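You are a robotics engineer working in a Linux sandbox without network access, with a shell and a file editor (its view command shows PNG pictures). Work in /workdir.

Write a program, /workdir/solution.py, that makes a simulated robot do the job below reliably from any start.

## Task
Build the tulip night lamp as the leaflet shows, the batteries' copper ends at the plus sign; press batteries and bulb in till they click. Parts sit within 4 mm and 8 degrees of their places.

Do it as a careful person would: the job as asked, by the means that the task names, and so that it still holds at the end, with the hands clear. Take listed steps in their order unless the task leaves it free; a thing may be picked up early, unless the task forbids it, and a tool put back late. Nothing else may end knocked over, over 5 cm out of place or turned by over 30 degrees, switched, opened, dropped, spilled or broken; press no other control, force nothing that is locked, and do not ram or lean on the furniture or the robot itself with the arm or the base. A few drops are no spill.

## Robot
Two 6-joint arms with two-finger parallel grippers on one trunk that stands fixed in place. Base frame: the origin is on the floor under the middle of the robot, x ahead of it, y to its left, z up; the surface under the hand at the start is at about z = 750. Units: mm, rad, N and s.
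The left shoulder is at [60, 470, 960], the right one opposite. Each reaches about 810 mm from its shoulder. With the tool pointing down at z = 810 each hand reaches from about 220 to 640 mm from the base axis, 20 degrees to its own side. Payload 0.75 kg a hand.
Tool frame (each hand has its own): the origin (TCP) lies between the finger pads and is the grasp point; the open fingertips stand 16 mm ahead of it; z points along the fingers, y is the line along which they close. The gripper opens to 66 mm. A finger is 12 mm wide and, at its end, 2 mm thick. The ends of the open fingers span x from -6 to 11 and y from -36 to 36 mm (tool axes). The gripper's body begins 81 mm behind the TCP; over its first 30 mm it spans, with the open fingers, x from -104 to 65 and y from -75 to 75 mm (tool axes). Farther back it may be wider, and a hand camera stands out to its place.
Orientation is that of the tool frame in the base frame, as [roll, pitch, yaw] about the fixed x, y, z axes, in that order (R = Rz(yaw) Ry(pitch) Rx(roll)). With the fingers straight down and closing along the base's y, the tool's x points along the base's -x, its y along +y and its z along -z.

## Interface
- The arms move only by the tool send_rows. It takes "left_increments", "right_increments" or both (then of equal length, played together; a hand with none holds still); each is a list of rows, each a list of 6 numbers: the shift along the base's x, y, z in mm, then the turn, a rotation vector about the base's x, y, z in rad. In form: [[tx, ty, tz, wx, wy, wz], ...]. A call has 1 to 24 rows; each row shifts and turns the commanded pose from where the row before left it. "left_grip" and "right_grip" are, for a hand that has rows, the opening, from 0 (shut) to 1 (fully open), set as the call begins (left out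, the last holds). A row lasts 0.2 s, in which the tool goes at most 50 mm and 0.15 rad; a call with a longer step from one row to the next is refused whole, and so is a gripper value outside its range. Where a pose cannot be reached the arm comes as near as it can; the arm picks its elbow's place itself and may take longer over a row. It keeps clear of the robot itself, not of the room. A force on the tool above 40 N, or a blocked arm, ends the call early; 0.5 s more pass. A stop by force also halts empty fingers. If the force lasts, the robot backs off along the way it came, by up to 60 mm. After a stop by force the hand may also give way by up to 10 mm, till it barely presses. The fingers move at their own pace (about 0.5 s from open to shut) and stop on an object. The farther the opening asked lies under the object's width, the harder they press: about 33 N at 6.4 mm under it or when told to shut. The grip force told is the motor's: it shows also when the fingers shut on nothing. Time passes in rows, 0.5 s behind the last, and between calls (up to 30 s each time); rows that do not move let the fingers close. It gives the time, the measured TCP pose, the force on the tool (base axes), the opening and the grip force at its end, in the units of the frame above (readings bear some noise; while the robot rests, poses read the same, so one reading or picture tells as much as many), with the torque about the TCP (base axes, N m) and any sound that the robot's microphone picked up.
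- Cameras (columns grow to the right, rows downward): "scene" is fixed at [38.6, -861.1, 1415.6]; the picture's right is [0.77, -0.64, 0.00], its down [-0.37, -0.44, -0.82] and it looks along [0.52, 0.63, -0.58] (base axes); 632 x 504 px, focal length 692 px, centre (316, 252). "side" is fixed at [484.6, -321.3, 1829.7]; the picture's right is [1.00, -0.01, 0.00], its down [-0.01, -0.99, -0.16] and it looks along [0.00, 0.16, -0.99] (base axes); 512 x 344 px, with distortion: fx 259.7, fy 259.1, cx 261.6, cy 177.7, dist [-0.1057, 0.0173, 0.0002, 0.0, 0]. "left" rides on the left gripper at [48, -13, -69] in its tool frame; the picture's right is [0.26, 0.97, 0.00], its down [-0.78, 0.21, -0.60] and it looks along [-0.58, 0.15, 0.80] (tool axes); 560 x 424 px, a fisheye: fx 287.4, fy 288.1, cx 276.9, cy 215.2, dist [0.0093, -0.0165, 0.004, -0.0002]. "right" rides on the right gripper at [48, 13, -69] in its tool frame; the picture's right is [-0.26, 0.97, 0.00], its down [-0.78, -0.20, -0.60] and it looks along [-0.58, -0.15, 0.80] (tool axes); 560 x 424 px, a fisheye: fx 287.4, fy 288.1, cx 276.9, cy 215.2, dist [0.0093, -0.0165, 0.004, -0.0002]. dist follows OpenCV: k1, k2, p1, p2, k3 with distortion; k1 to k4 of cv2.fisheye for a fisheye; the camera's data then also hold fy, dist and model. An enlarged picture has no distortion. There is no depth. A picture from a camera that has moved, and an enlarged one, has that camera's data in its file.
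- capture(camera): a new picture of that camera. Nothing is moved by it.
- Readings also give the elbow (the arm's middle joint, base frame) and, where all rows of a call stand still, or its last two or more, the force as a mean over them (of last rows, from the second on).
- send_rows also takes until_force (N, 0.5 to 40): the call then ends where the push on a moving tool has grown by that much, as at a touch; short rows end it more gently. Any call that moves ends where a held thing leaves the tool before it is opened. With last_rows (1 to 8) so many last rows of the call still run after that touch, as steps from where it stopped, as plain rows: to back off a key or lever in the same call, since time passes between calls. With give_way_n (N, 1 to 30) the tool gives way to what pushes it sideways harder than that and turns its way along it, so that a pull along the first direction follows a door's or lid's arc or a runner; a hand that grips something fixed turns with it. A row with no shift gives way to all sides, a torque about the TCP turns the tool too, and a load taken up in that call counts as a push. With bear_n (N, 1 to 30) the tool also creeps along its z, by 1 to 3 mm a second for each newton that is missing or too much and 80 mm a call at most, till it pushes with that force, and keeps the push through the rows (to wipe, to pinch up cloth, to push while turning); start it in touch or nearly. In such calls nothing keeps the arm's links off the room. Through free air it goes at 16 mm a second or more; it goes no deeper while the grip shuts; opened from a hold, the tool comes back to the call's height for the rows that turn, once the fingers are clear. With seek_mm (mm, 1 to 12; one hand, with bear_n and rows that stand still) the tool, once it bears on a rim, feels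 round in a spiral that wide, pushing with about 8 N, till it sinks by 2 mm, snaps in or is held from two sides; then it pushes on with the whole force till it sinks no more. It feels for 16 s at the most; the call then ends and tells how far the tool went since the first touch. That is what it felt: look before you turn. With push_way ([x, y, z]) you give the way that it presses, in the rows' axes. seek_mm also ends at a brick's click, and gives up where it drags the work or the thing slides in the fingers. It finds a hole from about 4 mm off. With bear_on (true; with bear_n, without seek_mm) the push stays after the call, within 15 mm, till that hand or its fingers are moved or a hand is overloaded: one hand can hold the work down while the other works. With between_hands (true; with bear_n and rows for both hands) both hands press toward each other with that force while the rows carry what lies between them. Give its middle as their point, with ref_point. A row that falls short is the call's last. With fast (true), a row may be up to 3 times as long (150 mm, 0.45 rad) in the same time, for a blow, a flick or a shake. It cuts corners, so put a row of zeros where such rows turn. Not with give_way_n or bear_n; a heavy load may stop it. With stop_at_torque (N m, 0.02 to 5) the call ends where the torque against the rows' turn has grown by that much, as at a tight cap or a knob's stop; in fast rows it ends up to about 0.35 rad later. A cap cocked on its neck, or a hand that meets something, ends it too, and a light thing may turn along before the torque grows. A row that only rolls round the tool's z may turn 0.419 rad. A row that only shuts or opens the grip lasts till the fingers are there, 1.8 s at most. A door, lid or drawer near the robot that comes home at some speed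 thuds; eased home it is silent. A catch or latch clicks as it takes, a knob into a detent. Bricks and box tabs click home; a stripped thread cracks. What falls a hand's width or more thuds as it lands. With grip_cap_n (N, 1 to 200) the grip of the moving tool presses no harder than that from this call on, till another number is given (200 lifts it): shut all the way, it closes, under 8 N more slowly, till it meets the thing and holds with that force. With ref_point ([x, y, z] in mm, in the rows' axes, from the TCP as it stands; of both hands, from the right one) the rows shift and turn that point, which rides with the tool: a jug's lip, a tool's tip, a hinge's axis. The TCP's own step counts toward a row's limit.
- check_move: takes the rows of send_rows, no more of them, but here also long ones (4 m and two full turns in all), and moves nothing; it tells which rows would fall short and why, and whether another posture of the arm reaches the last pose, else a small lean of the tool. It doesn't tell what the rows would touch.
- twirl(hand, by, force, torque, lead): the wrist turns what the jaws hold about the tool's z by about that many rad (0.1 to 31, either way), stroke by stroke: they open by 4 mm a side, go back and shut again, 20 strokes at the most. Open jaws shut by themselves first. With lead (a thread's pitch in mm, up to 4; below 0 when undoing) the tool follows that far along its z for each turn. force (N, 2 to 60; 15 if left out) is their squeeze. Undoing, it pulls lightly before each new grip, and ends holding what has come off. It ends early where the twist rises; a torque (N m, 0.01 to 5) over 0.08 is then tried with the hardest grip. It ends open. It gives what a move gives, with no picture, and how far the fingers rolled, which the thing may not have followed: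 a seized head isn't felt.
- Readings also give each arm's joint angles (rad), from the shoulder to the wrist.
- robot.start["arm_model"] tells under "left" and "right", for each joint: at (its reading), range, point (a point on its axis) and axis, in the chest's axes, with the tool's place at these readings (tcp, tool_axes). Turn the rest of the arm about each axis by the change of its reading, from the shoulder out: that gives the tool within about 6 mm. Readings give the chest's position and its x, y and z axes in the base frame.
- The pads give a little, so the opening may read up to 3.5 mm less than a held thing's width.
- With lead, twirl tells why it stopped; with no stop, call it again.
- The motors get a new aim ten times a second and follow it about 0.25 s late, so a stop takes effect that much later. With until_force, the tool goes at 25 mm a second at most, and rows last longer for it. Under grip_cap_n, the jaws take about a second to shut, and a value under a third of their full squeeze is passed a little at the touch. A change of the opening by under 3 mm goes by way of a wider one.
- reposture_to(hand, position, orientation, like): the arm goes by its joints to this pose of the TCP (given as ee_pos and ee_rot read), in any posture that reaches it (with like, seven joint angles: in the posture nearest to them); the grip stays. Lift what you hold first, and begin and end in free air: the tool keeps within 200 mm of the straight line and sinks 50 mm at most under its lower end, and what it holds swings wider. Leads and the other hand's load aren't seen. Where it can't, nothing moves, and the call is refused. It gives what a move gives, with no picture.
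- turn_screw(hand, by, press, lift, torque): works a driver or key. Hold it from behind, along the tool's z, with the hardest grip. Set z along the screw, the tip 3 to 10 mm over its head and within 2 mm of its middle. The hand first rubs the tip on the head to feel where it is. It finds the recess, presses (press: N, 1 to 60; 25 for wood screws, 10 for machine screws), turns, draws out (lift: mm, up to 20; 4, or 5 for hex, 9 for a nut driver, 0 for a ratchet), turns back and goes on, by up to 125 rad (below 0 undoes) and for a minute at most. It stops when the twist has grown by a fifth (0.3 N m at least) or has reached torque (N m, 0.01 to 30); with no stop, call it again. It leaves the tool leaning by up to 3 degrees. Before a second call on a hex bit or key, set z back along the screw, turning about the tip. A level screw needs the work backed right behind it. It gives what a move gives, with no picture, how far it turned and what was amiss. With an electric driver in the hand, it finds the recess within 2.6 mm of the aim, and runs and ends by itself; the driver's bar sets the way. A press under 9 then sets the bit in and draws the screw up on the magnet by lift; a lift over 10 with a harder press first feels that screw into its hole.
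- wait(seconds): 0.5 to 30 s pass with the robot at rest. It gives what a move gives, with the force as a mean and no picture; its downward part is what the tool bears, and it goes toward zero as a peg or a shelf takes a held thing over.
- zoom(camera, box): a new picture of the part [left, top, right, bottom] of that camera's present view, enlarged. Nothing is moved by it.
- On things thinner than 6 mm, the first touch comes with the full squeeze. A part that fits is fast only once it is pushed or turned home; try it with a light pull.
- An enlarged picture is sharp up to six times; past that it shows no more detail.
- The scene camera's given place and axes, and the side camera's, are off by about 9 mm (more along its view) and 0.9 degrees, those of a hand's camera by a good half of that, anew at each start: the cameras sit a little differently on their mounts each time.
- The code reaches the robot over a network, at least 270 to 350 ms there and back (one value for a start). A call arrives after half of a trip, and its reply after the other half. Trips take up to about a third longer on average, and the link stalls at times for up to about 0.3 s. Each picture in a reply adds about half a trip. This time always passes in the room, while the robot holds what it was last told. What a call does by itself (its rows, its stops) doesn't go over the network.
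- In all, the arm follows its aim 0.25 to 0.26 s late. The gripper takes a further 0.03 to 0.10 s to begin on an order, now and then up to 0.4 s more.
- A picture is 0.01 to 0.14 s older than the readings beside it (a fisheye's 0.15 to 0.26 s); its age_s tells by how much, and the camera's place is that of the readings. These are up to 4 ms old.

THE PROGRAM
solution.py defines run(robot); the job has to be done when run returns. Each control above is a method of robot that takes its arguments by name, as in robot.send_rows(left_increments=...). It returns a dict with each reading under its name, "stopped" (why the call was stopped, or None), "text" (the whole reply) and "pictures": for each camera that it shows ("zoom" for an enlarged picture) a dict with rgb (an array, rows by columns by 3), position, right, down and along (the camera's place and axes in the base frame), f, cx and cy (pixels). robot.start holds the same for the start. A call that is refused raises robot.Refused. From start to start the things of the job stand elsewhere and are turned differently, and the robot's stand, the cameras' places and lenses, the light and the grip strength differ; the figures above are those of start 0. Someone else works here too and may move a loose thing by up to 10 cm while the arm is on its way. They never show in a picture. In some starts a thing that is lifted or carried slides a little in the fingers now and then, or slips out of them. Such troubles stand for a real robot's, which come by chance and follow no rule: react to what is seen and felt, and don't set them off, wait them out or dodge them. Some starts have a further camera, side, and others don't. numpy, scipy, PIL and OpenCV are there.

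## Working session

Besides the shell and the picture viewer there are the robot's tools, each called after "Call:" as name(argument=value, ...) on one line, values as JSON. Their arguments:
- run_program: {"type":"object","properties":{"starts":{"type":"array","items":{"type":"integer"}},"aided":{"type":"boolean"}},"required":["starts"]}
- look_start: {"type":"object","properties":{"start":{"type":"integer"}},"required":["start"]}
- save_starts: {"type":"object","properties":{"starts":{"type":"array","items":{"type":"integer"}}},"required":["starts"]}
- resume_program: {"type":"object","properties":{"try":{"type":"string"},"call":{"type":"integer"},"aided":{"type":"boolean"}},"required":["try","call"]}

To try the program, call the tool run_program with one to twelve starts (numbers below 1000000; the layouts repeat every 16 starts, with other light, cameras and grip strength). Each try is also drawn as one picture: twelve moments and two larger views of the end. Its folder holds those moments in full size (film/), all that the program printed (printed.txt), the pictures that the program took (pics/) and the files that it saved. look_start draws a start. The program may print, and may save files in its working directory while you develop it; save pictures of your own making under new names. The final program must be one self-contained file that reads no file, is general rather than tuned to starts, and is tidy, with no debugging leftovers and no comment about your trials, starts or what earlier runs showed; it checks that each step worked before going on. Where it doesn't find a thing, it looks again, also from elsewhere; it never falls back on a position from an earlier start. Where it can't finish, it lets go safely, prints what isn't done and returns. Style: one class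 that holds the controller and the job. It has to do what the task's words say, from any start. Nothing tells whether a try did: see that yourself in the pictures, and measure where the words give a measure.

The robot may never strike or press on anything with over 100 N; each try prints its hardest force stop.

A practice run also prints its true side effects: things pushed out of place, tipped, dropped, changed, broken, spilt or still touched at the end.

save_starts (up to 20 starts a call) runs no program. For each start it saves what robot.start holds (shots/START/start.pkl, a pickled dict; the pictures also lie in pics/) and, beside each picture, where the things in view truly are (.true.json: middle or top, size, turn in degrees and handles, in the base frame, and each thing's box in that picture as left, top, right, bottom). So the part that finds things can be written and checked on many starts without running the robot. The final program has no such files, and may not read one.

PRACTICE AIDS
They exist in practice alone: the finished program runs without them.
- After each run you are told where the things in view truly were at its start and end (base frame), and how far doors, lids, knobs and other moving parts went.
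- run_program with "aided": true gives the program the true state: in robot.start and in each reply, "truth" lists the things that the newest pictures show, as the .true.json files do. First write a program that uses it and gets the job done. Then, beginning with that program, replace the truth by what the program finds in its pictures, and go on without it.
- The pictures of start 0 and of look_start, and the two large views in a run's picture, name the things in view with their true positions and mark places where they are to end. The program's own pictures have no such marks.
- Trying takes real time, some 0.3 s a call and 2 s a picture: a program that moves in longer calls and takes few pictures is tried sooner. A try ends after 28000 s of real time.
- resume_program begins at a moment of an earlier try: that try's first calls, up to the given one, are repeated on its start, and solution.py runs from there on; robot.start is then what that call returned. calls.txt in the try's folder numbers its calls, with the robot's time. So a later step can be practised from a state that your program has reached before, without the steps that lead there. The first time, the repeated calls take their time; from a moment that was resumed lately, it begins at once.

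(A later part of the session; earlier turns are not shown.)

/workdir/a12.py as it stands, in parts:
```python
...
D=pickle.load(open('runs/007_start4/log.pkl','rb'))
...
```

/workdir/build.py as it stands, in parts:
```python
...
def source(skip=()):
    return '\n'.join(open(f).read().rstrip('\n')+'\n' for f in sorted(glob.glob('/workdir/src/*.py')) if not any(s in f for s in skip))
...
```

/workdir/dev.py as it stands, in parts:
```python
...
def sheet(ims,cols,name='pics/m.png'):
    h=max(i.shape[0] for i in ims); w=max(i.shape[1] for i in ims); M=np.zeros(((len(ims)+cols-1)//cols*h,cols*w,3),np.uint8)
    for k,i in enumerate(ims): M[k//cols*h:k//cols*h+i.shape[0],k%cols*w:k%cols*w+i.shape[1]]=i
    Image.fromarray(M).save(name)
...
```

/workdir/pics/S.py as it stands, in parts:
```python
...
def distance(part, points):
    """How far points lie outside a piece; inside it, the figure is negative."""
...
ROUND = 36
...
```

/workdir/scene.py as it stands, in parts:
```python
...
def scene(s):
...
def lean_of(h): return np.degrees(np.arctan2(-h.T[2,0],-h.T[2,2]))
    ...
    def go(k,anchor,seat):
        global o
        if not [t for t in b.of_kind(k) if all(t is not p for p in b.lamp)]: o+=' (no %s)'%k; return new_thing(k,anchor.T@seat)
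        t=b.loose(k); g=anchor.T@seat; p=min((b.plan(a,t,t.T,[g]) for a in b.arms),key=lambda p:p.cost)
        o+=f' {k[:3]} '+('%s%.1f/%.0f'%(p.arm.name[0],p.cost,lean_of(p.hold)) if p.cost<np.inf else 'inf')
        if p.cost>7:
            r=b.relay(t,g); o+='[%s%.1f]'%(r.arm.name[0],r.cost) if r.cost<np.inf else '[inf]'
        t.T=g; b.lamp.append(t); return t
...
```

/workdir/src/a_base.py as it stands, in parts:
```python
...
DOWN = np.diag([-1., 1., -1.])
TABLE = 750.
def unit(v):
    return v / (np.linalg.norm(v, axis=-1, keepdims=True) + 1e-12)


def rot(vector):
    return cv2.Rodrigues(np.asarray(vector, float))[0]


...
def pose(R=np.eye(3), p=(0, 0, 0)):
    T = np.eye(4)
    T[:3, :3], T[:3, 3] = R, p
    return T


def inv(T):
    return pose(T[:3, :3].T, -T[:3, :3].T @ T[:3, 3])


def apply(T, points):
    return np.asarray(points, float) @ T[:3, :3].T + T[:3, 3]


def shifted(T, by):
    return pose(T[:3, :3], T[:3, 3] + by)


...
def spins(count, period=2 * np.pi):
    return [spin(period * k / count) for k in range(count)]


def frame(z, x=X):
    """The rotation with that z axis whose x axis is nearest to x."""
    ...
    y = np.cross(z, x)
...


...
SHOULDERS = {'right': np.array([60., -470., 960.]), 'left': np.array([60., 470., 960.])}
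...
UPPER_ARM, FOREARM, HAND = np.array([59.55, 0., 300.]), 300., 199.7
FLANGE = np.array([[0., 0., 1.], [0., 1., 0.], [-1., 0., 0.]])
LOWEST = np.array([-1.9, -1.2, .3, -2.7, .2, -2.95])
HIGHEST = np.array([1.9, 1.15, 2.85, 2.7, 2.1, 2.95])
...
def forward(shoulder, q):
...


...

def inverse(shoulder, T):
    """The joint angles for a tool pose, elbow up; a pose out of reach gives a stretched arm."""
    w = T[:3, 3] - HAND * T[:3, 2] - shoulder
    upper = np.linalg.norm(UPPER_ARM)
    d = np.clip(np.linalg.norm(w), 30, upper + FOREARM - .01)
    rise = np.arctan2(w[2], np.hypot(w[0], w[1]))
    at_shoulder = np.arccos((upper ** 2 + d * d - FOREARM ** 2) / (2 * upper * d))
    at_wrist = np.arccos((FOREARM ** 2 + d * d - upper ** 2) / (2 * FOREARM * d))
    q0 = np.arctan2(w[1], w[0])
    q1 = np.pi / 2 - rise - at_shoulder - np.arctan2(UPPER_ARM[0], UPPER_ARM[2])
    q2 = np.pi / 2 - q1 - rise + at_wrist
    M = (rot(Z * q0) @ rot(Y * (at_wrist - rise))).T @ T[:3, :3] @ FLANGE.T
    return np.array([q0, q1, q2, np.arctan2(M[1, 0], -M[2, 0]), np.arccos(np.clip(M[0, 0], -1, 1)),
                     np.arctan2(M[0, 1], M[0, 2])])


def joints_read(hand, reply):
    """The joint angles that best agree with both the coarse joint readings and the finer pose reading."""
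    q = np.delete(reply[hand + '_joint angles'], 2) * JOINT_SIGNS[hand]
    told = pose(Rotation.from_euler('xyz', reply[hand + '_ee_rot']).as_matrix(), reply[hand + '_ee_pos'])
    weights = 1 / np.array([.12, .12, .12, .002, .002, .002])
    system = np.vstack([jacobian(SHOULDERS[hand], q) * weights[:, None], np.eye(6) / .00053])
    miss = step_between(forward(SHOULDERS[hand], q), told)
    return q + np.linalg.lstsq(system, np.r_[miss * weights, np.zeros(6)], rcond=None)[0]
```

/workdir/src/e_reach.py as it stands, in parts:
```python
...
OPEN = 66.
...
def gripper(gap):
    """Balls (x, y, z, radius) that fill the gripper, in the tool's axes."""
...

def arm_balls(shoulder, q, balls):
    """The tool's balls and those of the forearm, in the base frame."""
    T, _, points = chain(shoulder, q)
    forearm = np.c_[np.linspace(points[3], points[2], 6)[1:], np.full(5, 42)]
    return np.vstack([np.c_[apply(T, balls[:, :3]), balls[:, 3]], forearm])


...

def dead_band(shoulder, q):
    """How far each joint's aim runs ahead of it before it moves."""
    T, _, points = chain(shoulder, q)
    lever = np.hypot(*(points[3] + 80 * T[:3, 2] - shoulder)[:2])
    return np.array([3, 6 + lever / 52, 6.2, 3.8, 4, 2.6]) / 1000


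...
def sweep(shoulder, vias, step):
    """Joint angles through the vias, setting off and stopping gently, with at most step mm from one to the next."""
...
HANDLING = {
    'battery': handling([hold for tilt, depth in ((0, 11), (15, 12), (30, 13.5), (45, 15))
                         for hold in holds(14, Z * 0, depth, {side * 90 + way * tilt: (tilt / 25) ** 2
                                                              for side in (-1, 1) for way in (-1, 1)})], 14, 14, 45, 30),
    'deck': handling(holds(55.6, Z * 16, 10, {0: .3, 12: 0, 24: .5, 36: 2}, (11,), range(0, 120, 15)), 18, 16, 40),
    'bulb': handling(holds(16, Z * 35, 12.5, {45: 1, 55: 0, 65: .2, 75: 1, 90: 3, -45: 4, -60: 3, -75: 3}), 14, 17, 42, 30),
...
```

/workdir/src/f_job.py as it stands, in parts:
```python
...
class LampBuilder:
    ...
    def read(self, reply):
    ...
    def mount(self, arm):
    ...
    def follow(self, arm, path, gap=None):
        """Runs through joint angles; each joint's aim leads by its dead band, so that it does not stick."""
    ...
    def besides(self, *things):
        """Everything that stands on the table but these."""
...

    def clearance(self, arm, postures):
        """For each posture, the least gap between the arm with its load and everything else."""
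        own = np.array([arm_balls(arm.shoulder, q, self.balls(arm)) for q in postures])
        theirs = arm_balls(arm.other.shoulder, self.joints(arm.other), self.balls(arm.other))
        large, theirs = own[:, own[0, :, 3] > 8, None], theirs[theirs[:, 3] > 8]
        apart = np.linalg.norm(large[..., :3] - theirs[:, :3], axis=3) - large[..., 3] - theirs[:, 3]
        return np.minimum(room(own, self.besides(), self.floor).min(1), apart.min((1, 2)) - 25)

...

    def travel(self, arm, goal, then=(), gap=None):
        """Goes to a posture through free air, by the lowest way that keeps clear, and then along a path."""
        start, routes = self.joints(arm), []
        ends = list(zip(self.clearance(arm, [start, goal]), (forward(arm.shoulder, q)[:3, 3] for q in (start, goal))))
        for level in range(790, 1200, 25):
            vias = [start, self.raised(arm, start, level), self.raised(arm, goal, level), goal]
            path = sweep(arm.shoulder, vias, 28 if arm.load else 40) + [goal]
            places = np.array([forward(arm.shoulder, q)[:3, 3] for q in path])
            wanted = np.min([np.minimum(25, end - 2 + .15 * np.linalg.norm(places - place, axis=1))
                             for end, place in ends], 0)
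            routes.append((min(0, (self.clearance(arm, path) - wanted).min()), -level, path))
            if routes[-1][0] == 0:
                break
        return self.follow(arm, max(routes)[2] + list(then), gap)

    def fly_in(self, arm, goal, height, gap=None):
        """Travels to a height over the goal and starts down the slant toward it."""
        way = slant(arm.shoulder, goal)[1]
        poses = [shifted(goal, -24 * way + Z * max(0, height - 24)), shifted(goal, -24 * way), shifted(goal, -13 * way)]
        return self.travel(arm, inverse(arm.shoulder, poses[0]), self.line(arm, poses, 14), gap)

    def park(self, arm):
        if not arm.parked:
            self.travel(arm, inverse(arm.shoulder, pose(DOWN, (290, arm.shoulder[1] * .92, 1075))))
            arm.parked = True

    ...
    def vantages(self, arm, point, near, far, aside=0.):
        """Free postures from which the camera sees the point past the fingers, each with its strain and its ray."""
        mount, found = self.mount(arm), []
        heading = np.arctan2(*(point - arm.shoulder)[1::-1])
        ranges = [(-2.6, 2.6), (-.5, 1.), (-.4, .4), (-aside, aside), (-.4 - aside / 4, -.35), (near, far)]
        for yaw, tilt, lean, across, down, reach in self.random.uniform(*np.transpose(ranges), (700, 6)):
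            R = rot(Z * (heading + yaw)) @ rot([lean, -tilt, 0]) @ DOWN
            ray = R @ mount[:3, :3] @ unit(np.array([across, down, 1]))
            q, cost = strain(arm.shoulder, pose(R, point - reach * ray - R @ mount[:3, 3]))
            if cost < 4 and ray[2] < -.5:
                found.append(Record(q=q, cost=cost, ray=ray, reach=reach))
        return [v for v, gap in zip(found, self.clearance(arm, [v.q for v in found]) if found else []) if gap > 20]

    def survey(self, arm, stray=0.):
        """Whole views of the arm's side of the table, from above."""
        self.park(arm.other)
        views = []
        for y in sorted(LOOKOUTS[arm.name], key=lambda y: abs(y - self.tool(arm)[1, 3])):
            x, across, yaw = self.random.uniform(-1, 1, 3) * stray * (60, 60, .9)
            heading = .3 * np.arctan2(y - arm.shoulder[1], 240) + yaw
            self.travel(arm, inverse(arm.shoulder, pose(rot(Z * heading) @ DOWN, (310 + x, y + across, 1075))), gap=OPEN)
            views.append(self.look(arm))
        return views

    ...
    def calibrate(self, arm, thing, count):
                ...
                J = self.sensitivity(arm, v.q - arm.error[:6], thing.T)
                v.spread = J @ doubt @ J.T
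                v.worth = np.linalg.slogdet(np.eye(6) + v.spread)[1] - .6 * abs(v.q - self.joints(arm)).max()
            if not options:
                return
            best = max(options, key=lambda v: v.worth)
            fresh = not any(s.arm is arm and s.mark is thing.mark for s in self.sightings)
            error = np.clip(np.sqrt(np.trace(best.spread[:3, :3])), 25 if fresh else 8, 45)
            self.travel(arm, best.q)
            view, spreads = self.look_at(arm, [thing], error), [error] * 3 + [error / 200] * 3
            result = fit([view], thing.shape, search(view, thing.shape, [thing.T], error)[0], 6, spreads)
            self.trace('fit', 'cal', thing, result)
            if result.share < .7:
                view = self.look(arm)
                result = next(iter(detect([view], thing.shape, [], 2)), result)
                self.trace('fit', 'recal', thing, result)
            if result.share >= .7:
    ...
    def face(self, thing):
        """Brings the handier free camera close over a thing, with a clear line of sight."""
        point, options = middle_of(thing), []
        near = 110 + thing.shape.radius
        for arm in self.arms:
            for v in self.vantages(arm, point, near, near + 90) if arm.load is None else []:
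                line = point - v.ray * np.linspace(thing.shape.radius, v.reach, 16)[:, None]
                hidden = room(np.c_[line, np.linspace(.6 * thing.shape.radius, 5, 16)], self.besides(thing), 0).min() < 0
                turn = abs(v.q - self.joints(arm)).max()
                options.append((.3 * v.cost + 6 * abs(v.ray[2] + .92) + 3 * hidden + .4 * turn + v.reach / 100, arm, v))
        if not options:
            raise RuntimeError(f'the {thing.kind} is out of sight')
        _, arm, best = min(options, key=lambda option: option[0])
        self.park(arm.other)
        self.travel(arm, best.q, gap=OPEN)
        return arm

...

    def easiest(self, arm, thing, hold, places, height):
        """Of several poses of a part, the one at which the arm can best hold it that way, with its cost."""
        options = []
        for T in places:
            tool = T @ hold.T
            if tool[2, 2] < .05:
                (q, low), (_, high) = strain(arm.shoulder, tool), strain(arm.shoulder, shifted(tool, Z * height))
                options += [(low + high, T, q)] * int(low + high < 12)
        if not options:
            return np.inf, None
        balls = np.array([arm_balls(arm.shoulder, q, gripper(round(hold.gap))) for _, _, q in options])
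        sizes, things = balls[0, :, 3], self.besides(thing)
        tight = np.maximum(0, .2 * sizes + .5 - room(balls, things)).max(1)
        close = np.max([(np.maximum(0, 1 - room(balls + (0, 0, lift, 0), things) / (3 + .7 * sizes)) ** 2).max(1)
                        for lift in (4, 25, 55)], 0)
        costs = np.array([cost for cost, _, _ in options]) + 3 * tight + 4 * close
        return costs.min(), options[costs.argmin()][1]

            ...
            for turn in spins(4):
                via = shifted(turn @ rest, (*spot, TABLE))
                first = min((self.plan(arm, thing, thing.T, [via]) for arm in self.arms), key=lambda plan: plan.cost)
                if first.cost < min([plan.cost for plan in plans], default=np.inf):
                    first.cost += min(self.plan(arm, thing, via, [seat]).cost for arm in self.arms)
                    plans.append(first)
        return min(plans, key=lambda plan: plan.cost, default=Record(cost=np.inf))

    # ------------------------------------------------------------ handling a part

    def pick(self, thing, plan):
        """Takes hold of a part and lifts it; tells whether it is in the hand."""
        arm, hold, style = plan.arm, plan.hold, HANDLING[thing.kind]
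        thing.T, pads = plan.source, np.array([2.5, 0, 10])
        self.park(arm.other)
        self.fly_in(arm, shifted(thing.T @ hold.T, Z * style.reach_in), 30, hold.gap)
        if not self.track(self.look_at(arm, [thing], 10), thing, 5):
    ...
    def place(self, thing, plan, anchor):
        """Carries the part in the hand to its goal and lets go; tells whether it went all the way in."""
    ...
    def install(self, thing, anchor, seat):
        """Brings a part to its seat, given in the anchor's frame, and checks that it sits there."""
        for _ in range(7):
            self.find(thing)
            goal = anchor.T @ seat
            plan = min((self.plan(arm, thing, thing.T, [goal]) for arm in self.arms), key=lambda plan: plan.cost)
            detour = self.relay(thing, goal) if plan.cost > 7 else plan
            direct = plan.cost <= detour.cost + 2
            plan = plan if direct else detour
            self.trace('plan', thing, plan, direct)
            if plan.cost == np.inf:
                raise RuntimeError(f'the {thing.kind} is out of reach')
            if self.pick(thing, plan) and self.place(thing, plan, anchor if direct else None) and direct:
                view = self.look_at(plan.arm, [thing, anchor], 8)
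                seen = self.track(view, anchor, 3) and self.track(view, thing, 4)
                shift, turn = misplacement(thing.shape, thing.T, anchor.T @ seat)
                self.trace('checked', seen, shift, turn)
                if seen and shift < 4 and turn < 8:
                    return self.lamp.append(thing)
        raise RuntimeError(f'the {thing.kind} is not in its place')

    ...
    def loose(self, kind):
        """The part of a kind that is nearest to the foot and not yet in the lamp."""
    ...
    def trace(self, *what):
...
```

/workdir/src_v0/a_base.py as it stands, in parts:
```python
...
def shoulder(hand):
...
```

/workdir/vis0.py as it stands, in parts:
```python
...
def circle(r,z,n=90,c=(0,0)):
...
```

```bash
cd /workdir && kill -- -$(cat /tmp/bash_jobs.1000/8779a10685e1/pid); python3 - <<'EOF'
s=open('src/a_base.py').read()
a=s.index('def inverse('); b=s.index('def joints_read')
s=s[:a]+'''def inverse(shoulder, T):
    """The joint angles for a tool pose, or for many, elbow up; a pose out of reach gives a stretched arm."""
    x, y, z = np.moveaxis(T[..., :3, 3] - HAND * T[..., :3, 2] - shoulder, -1, 0)
    upper = np.linalg.norm(UPPER_ARM)
    d = np.clip(np.sqrt(x * x + y * y + z * z), 30, upper + FOREARM - .01)
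    rise = np.arctan2(z, np.hypot(x, y))
    at_shoulder = np.arccos((upper ** 2 + d * d - FOREARM ** 2) / (2 * upper * d))
    at_wrist = np.arccos((FOREARM ** 2 + d * d - upper ** 2) / (2 * FOREARM * d))
    q0 = np.arctan2(y, x)
    q1 = np.pi / 2 - rise - at_shoulder - np.arctan2(UPPER_ARM[0], UPPER_ARM[2])
    q2 = np.pi / 2 - q1 - rise + at_wrist
    forearm = Rotation.from_euler('ZY', np.stack([q0, at_wrist - rise], -1)).as_matrix()
    M = np.swapaxes(forearm, -1, -2) @ T[..., :3, :3] @ FLANGE.T
    return np.stack([q0, q1, q2, np.arctan2(M[..., 1, 0], -M[..., 2, 0]), np.arccos(np.clip(M[..., 0, 0], -1, 1)),
                     np.arctan2(M[..., 0, 1], M[..., 0, 2])], -1)


'''+s[b:]
s=s.replace('''def shifted(T, by):
    return pose(T[:3, :3], T[:3, 3] + by)''','''def shifted(T, by):
    return T + pose(np.eye(3), by) - np.eye(4)''')
open('src/a_base.py','w').write(s)

s=open('src/e_reach.py').read()
a=s.index('def arm_balls('); b=s.index('def dead_band')
s=s[:a]+'''def arm_balls(shoulder, tools, balls):
    """For each tool pose, the tool's balls and those of the forearm, in the base frame."""
    q = inverse(shoulder, tools)
    elbows = shoulder + Rotation.from_euler('ZY', q[:, :2]).apply(UPPER_ARM)
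    forearm = np.linspace(tools[:, :3, 3] - HAND * tools[:, :3, 2], elbows, 6, axis=1)[:, 1:]
    centres = np.concatenate([balls[..., :3] @ tools[:, :3, :3].swapaxes(1, 2) + tools[:, None, :3, 3], forearm], 1)
    sizes = np.c_[np.broadcast_to(balls[..., 3], (len(q), balls.shape[-2])), np.full((len(q), 5), 42)]
    return np.dstack([centres, sizes])


def room(balls, things, floor=TABLE, enough=30.):
    """Each ball's gap to the floor and the things, as far as it is not more than enough."""
    centres, sizes = balls[..., :3].reshape(-1, 3), balls[..., 3].ravel()
    gaps = np.minimum(centres[:, 2] - sizes - floor, enough)
    for thing in things:
        hull = apply(thing.T, thing.shape.hull)
        close = np.flatnonzero(np.maximum(hull.min(0) - centres, centres - hull.max(0)).max(1) < gaps + sizes)
        local = apply(inv(thing.T), centres[close])
        for part in thing.shape.pieces if len(close) else []:
            near = np.linalg.norm(local - part.centre, axis=1) - part.radius < gaps[close] + sizes[close]
            gaps[close[near]] = np.minimum(gaps[close[near]], distance(part, local[near]) - sizes[close[near]])
    return gaps.reshape(balls.shape[:-1])


def strain(shoulder, T):
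    """How awkward a tool pose is for an arm; infinite means out of reach."""
    q = inverse(shoulder, T)
    stretch = np.linalg.norm(T[..., :3, 3] - HAND * T[..., :3, 2] - shoulder, axis=-1)
    spare = np.minimum(q - LOWEST, HIGHEST - q)
    cost = ((np.maximum(0, stretch - 555) / 25) ** 2 + 2 * (np.maximum(0, 1 - spare / .35) ** 2).sum(-1)
            + .1 * q[..., 3] ** 2 + .05 * q[..., 5] ** 2)
    return np.where((stretch > 596) | (spare.min(-1) < 0), np.inf, cost)


'''+s[b:]
open('src/e_reach.py','w').write(s)

s=open('src/f_job.py').read()
a=s.index('    def clearance('); b=s.index('    def travel(')
s=s[:a]+'''    def clearance(self, arm, tools):
        """For each tool pose, the least gap between the arm with its load and everything else."""
        own = arm_balls(arm.shoulder, tools, self.balls(arm))
        theirs = arm_balls(arm.other.shoulder, self.tool(arm.other)[None], self.balls(arm.other))[0]
        large, theirs = own[:, own[0, :, 3] > 8, None], theirs[theirs[:, 3] > 8]
        apart = np.linalg.norm(large[..., :3] - theirs[:, :3], axis=3) - large[..., 3] - theirs[:, 3]
        return np.minimum(room(own, self.besides(), self.floor).min(1), apart.min((1, 2)) - 25)

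    def raised(self, arm, T, level):
        """The tool's pose lifted to a level, and drawn in as far as that takes."""
        inward = unit((arm.shoulder - T[:3, 3]) * (1, 1, 0))
        poses = np.array([shifted(T, Z * max(0, level - T[2, 3]) + inward * back) for back in range(0, 200, 10)])
        return poses[np.argmax(strain(arm.shoulder, poses) < np.inf)]

'''+s[b:]
a=s.index('    def travel('); b=s.index('    def fly_in(')
s=s[:a]+'''    def travel(self, arm, goal, then=(), gap=None):
        """Goes to a pose through free air, by the lowest way that keeps clear, and then along a path."""
        ends, routes = np.array([self.tool(arm), goal]), []
        at_ends = self.clearance(arm, ends)
        for level in range(790, 1200, 25):
            vias = np.array([ends[0], self.raised(arm, ends[0], level), self.raised(arm, goal, level), goal])
            vias = np.clip(inverse(arm.shoulder, vias), LOWEST - .1, HIGHEST + .1)
            path = sweep(arm.shoulder, vias, 28 if arm.load else 40) + [vias[-1]]
            tools = np.array([forward(arm.shoulder, q) for q in path])
            away = np.linalg.norm(tools[:, None, :3, 3] - ends[:, :3, 3], axis=2)
            wanted = np.minimum(25, (at_ends - 2 + .15 * away).min(1))
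            routes.append((min(0, (self.clearance(arm, tools) - wanted).min()), -level, path))
            if routes[-1][0] == 0:
                break
        return self.follow(arm, max(routes)[2] + list(then), gap)

'''+s[b:]
s=s.replace("self.travel(arm, inverse(arm.shoulder, poses[0]), self.line","self.travel(arm, poses[0], self.line")
s=s.replace("self.travel(arm, inverse(arm.shoulder, pose(DOWN, (290, arm.shoulder[1] * .92, 1075))))","self.travel(arm, pose(DOWN, (290, arm.shoulder[1] * .92, 1075)))")
s=s.replace("self.travel(arm, inverse(arm.shoulder, pose(rot(Z * heading) @ DOWN, (310 + x, y + across, 1075))), gap=OPEN)","self.travel(arm, pose(rot(Z * heading) @ DOWN, (310 + x, y + across, 1075)), gap=OPEN)")
s=s.replace("self.travel(arm, best.q)","self.travel(arm, best.T)").replace("self.travel(arm, best.q, gap=OPEN)","self.travel(arm, best.T, gap=OPEN)")
a=s.index("            q, cost = strain(arm.shoulder, pose(R, point - reach"); b=s.index("    def survey(")
s=s[:a]+'''            if ray[2] < -.5:
                found.append(Record(T=pose(R, point - reach * ray - R @ mount[:3, 3]), ray=ray, reach=reach))
        tools = np.array([v.T for v in found])
        for v, q, cost in zip(found, inverse(arm.shoulder, tools), strain(arm.shoulder, tools)):
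            v.q, v.cost = q, cost
        return [v for v, gap in zip(found, self.clearance(arm, tools)) if gap > 20 and v.cost < 4]

'''+s[b:]
a=s.index("    def easiest("); b=s.index("    # ------------------------------------------------------------ handling a part")
s=s[:a]+'''    def ease(self, arm, thing, T, height):
        """For each hold, its cost with the part at T and height mm higher, and the best of the part's like poses."""
        ways = HANDLING[thing.kind].holds
        poses = T @ np.array(spins(thing.shape.turns))
        tools = (poses @ np.array([hold.T for hold in ways])[:, None]).reshape(-1, 4, 4)
        costs = strain(arm.shoulder, tools) + strain(arm.shoulder, shifted(tools, Z * height))
        costs[tools[:, 2, 2] > .05] = np.inf
        usable = np.flatnonzero(costs < np.inf)
        if len(usable):
            own = np.array([gripper(round(hold.gap)) for hold in ways])[usable // len(poses)]
            balls, things = arm_balls(arm.shoulder, tools[usable], own), self.besides(thing)
            sizes = balls[..., 3]
            costs[usable] += 3 * np.maximum(0, .2 * sizes - room(balls, things, enough=10)).max(1)
            costs[usable] += 4 * np.max([np.maximum(0, 1 - room(balls + (0, 0, lift, 0), things) / (3 + .6 * sizes))
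                                         for lift in (4, 25, 55)], (0, 2)) ** 2
        costs = costs.reshape(len(ways), -1)
        return Record(costs=costs.min(1), poses=poses[costs.argmin(1)])

    def plan(self, thing, taking, placing):
        """The best arm and hold, given how easily each arm has the part where it is and where it goes."""
        ways = HANDLING[thing.kind].holds
        costs = np.array([a.costs + b.costs + [hold.cost for hold in ways] for a, b in zip(taking, placing)])
        i, k = np.unravel_index(costs.argmin(), costs.shape)
        return Record(cost=costs[i, k], arm=self.arms[i], hold=ways[k], source=taking[i].poses[k], goal=placing[i].poses[k])

    def stopovers(self, thing):
        """Poses in which a part could be laid down on free spots that both arms reach."""
        rest = thing.shape.rests[-1][0]
        rest = shifted(rest, -apply(rest, thing.shape.middle) * (1, 1, 0) - Z * apply(rest, thing.shape.hull)[:, 2].min())
        spots = np.array([(x, y, TABLE + 4, 0) for x, y in product(range(250, 560, 15), range(-300, 301, 15))], float)
        free = room(spots, self.besides(thing), 0, 120) - thing.shape.radius
        far = np.max([np.linalg.norm(spots[:, :2] - shoulder[:2], axis=1) for shoulder in SHOULDERS.values()], 0)
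        merit = np.minimum(free, 40) - .15 * np.maximum(far, 560) - 1000 * (free < 10)
        for _ in range(4):
            spot = spots[merit.argmax(), :2]
            merit[np.linalg.norm(spots[:, :2] - spot, axis=1) < 70] = -np.inf
            yield from (shifted(turn @ rest, (*spot, TABLE)) for turn in spins(6))

    def choose(self, thing, goal):
        """How to move a part next: straight to its goal, or first to a stopover if that is much easier."""
        style = HANDLING[thing.kind]

        def eases(T, height):
            if thing.shape.turns == ROUND:
                T = pose(frame(T[:3, 2], Z + .01 * X), T[:3, 3])
            return [self.ease(arm, thing, T, height) for arm in self.arms]

        taking, placing = eases(thing.T, style.reach_in + 25), eases(goal, style.hover)
        best = self.plan(thing, taking, placing)
        best.final = True
        for via in self.stopovers(thing) if best.cost > 6 else []:
            there = eases(via, style.hover)
            first = self.plan(thing, taking, there)
            first.cost, first.final = first.cost + self.plan(thing, there, placing).cost + 3, False
            best = min(best, first, key=lambda plan: plan.cost)
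        return best

'''+s[b:]
a=s.index("            goal = anchor.T @ seat\n            plan = min("); b=s.index("            if plan.cost == np.inf")
s=s[:a]+'''            plan = self.choose(thing, anchor.T @ seat)
            self.trace('plan', thing, plan)
'''+s[b:]
s=s.replace("self.place(thing, plan, anchor if direct else None) and direct:","self.place(thing, plan, anchor if plan.final else None) and plan.final:")
open('src/f_job.py','w').write(s)

s=open('scene.py').read()
a=s.index("        t=b.loose(k)"); b=s.index("        t.T=g;")
s=s[:a]+'''        t=b.loose(k); g=anchor.T@seat; p=b.choose(t,g)
        o+=f' {k[:3]} '+('%s%.1f/%.0f'%(p.arm.name[0],p.cost,lean_of(p.hold)) if p.cost<np.inf else 'inf')+('' if p.final else '*')
        if p.cost>9 and p.cost<np.inf:
            tool=(p.source@p.hold.T)[None]; bl=arm_balls(p.arm.shoulder,tool,gripper(round(p.hold.gap)))[0]
            o+='(s%.1f'%strain(p.arm.shoulder,tool)[0]+''.join(' %s %.1f r%.0f'%(x.kind,(r:=room(bl,[x],0)-.2*bl[:,3]).min(),bl[r.argmin(),3]) for x in b.besides(t) if (room(bl,[x],0)-.2*bl[:,3]).min()<1)+')'
'''+s[b:]
open('scene.py','w').write(s)
EOF
grep -h -A12 '"plug-in bulb"' runs/007_start4/printed.txt | head -3; python3 - <<'EOF'
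import pickle,sys
sys.path.insert(0,'/workdir')
from a12 import *
print([e['truth'] for e in D['out'] if e['kind'] in('bulb','battery')][::5])
EOF
export OMP_NUM_THREADS=1; (timeout 250 python3 scene.py 0 1 2 3 4 5 6 7 > /tmp/a.txt 2>&1 & timeout 250 python3 scene.py 8 9 10 11 12 13 14 15 > /tmp/b.txt 2>&1; wait); cat /tmp/a.txt /tmp/b.txt
```

```text
[{'name': 'plug-in bulb', 'centre': [286.0, 154.0, 765.0], 'size': [16.0, 16.0, 46.0], 'yaw': 4.0, 'tilt': 85, 'foot_top_z': [754.0, 776.0]}, {'name': 'teal battery', 'centre': [271.0, 212.0, 765.0], 'size': [50.0, 14.0, 14.0], 'yaw': 58.0, 'tilt': 0, 'foot_top_z': [758.0, 772.0]}]
0: bat r1.7/75 bat l4.7/90* dec r0.1/12 bul r0.6/55 tul r0.0/25 tul r0.3/35 tul r3.1/45 dom r0.5/32 rin r96.3/30*(s0.7 dome -20.2 r14) 11s
1: bat r7.3/90 bat l4.7/90* dec r0.2/12 bul l4.4/75 tul r0.0/25 tul r1.4/45 tul l1.6/45 dom r0.6/32 rin r5.0/-0* 15s
2: bat l3.5/90* bat l3.4/90* dec r0.1/12 bul r5.6/90 tul r0.0/25 tul r0.4/35 tul r3.3/45 dom r0.0/22 rin r2.9/-0 16s
3: bat r0.2/90 bat l13.4/-45*(s1.3) dec r0.3/12 bul r7.2/-45 tul r0.1/15 tul r0.1/25 tul r0.9/35 dom r0.0/22 rin r1.7/30 11s
4: bat l16.2/75*(s0.3) bat l10.7/-60*(s0.3 board 0.6 r1) dec r0.3/-0 bul l8.1/75 tul r0.1/25 tul r0.5/35 tul r2.7/45 dom r0.1/22 rin r0.6/-0 16s
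5: bat r0.6/-90 bat l6.5/-60* dec r0.2/12 bul l10.7/90*(s0.1) tul r0.0/25 tul r0.2/25 tul r16.3/35(s0.6) dom r0.0/22 rin r0.6/-0 14s
6: bat l17.6/135*(s2.7) bat l4.2/90* dec r0.1/12 bul r6.5/75 tul r0.0/25 tul r0.1/25 tul r1.4/45 dom r0.5/32 rin r2.1/-15 23s
7: bat r3.3/-90 bat l9.8/-105*(s0.0) dec r0.3/12 bul r0.9/55 tul r0.0/25 tul r0.0/25 tul r0.6/35 dom r0.0/22 rin r1.0/15 9s
8: bat r0.4/90 bat l12.5/-90*(s0.0 board -0.5 r1) dec r0.2/12 bul l64.2/90*(s2.9 tulip -11.2 r19) tul r0.0/25 tul r0.4/35 tul r10.8/55(s1.1) dom r0.0/22 rin r1.9/30 19s
9: bat r0.9/-90 bat l10.8/75*(s0.1 board 0.5 r1) dec r0.1/12 bul r9.3/90(s0.6) tul r0.1/25 tul r0.6/35 tul r5.8/45 dom r0.0/22 rin r0.6/15 10s
10: bat r1.2/90 bat l18.4/-135*(s2.2) dec r0.2/12 bul r0.9/55 tul r0.0/25 tul r0.1/25 tul r1.4/35 dom r0.4/32 rin l4.7/-0* 9s
11: bat r0.5/-90 bat r1.2/105 dec r0.3/-0 bul r1.3/65 tul r0.1/15 tul r0.1/15 tul r0.6/25 dom r0.0/22 rin r0.1/-0 3s
12: bat r0.5/-90 bat r1.8/-90 dec r0.1/12 bul r1.0/65 tul r0.0/25 tul r0.0/25 tul r0.4/25 dom r0.0/22 rin r1.0/-0 3s
13: bat r0.5/-90 bat l4.7/-75* dec r0.3/-0 bul l12.5/90*(s0.2 tulip -0.4 r14 board -0.9 r1) tul r0.0/25 tul l1.6/45 tul r14.9/70(s4.4) dom r0.0/22 rin r0.2/15 15s
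14: bat r1.1/-75 bat l4.7/90* dec r0.4/12 bul r0.8/55 tul r0.6/35 tul l0.6/35 tul l18.7/45*(s0.3) dom r0.6/32 rin l9.6/30*(s1.8) 15s
15: bat l11.3/75*(s1.4) bat l5.7/-90* dec r0.2/12 bul l1.1/55 tul r0.1/25 tul r0.9/35 tul l7.9/70 dom r0.0/22 rin r0.9/15 20s
```

```bash
cd /workdir && cat > a23.py <<'EOF'
from scene import *
ims=[]
for s in range(16):
    b=scene(s); im=np.zeros((300,620,3),np.uint8); f=lambda p:np.int32(np.c_[(400-p[:,1])*.56,(720-p[:,0])*.56]*16)
    col={'foot':(200,140,60),'board':(220,200,140),'deck':(0,200,0),'battery':(0,220,220),'bulb':(255,255,180),'tulip':(255,100,200),'dome':(160,160,255),'ring':(255,0,120),'leaflet':(255,255,255),'stand':(90,90,90)}
    for t in b.things:
        for part in t.shape.pieces if t.kind=='board' else [None]:
            P=apply(t.T,t.shape.hull if part is None else np.c_[part.corners,0*part.corners[:,0]]); cv2.polylines(im,[cv2.convexHull(f(P))],True,col[t.kind],1,cv2.LINE_AA,4)
    for y in (-21,21): cv2.polylines(im,[f(apply(b.foot.T,[(-25,y,0),(25,y,0)]))],False,(255,0,0),1,cv2.LINE_AA,4)
    for sh in SHOULDERS.values(): cv2.circle(im,tuple(f(sh[None])[0].tolist()),int(590*.56*16),(70,70,70),1,cv2.LINE_AA,4)
    cv2.putText(im,str(s),(5,20),0,.7,(255,255,0),2); ims.append(im)
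sheet(ims,3)
EOF
python3 a23.py
```

```text
(no output)
```

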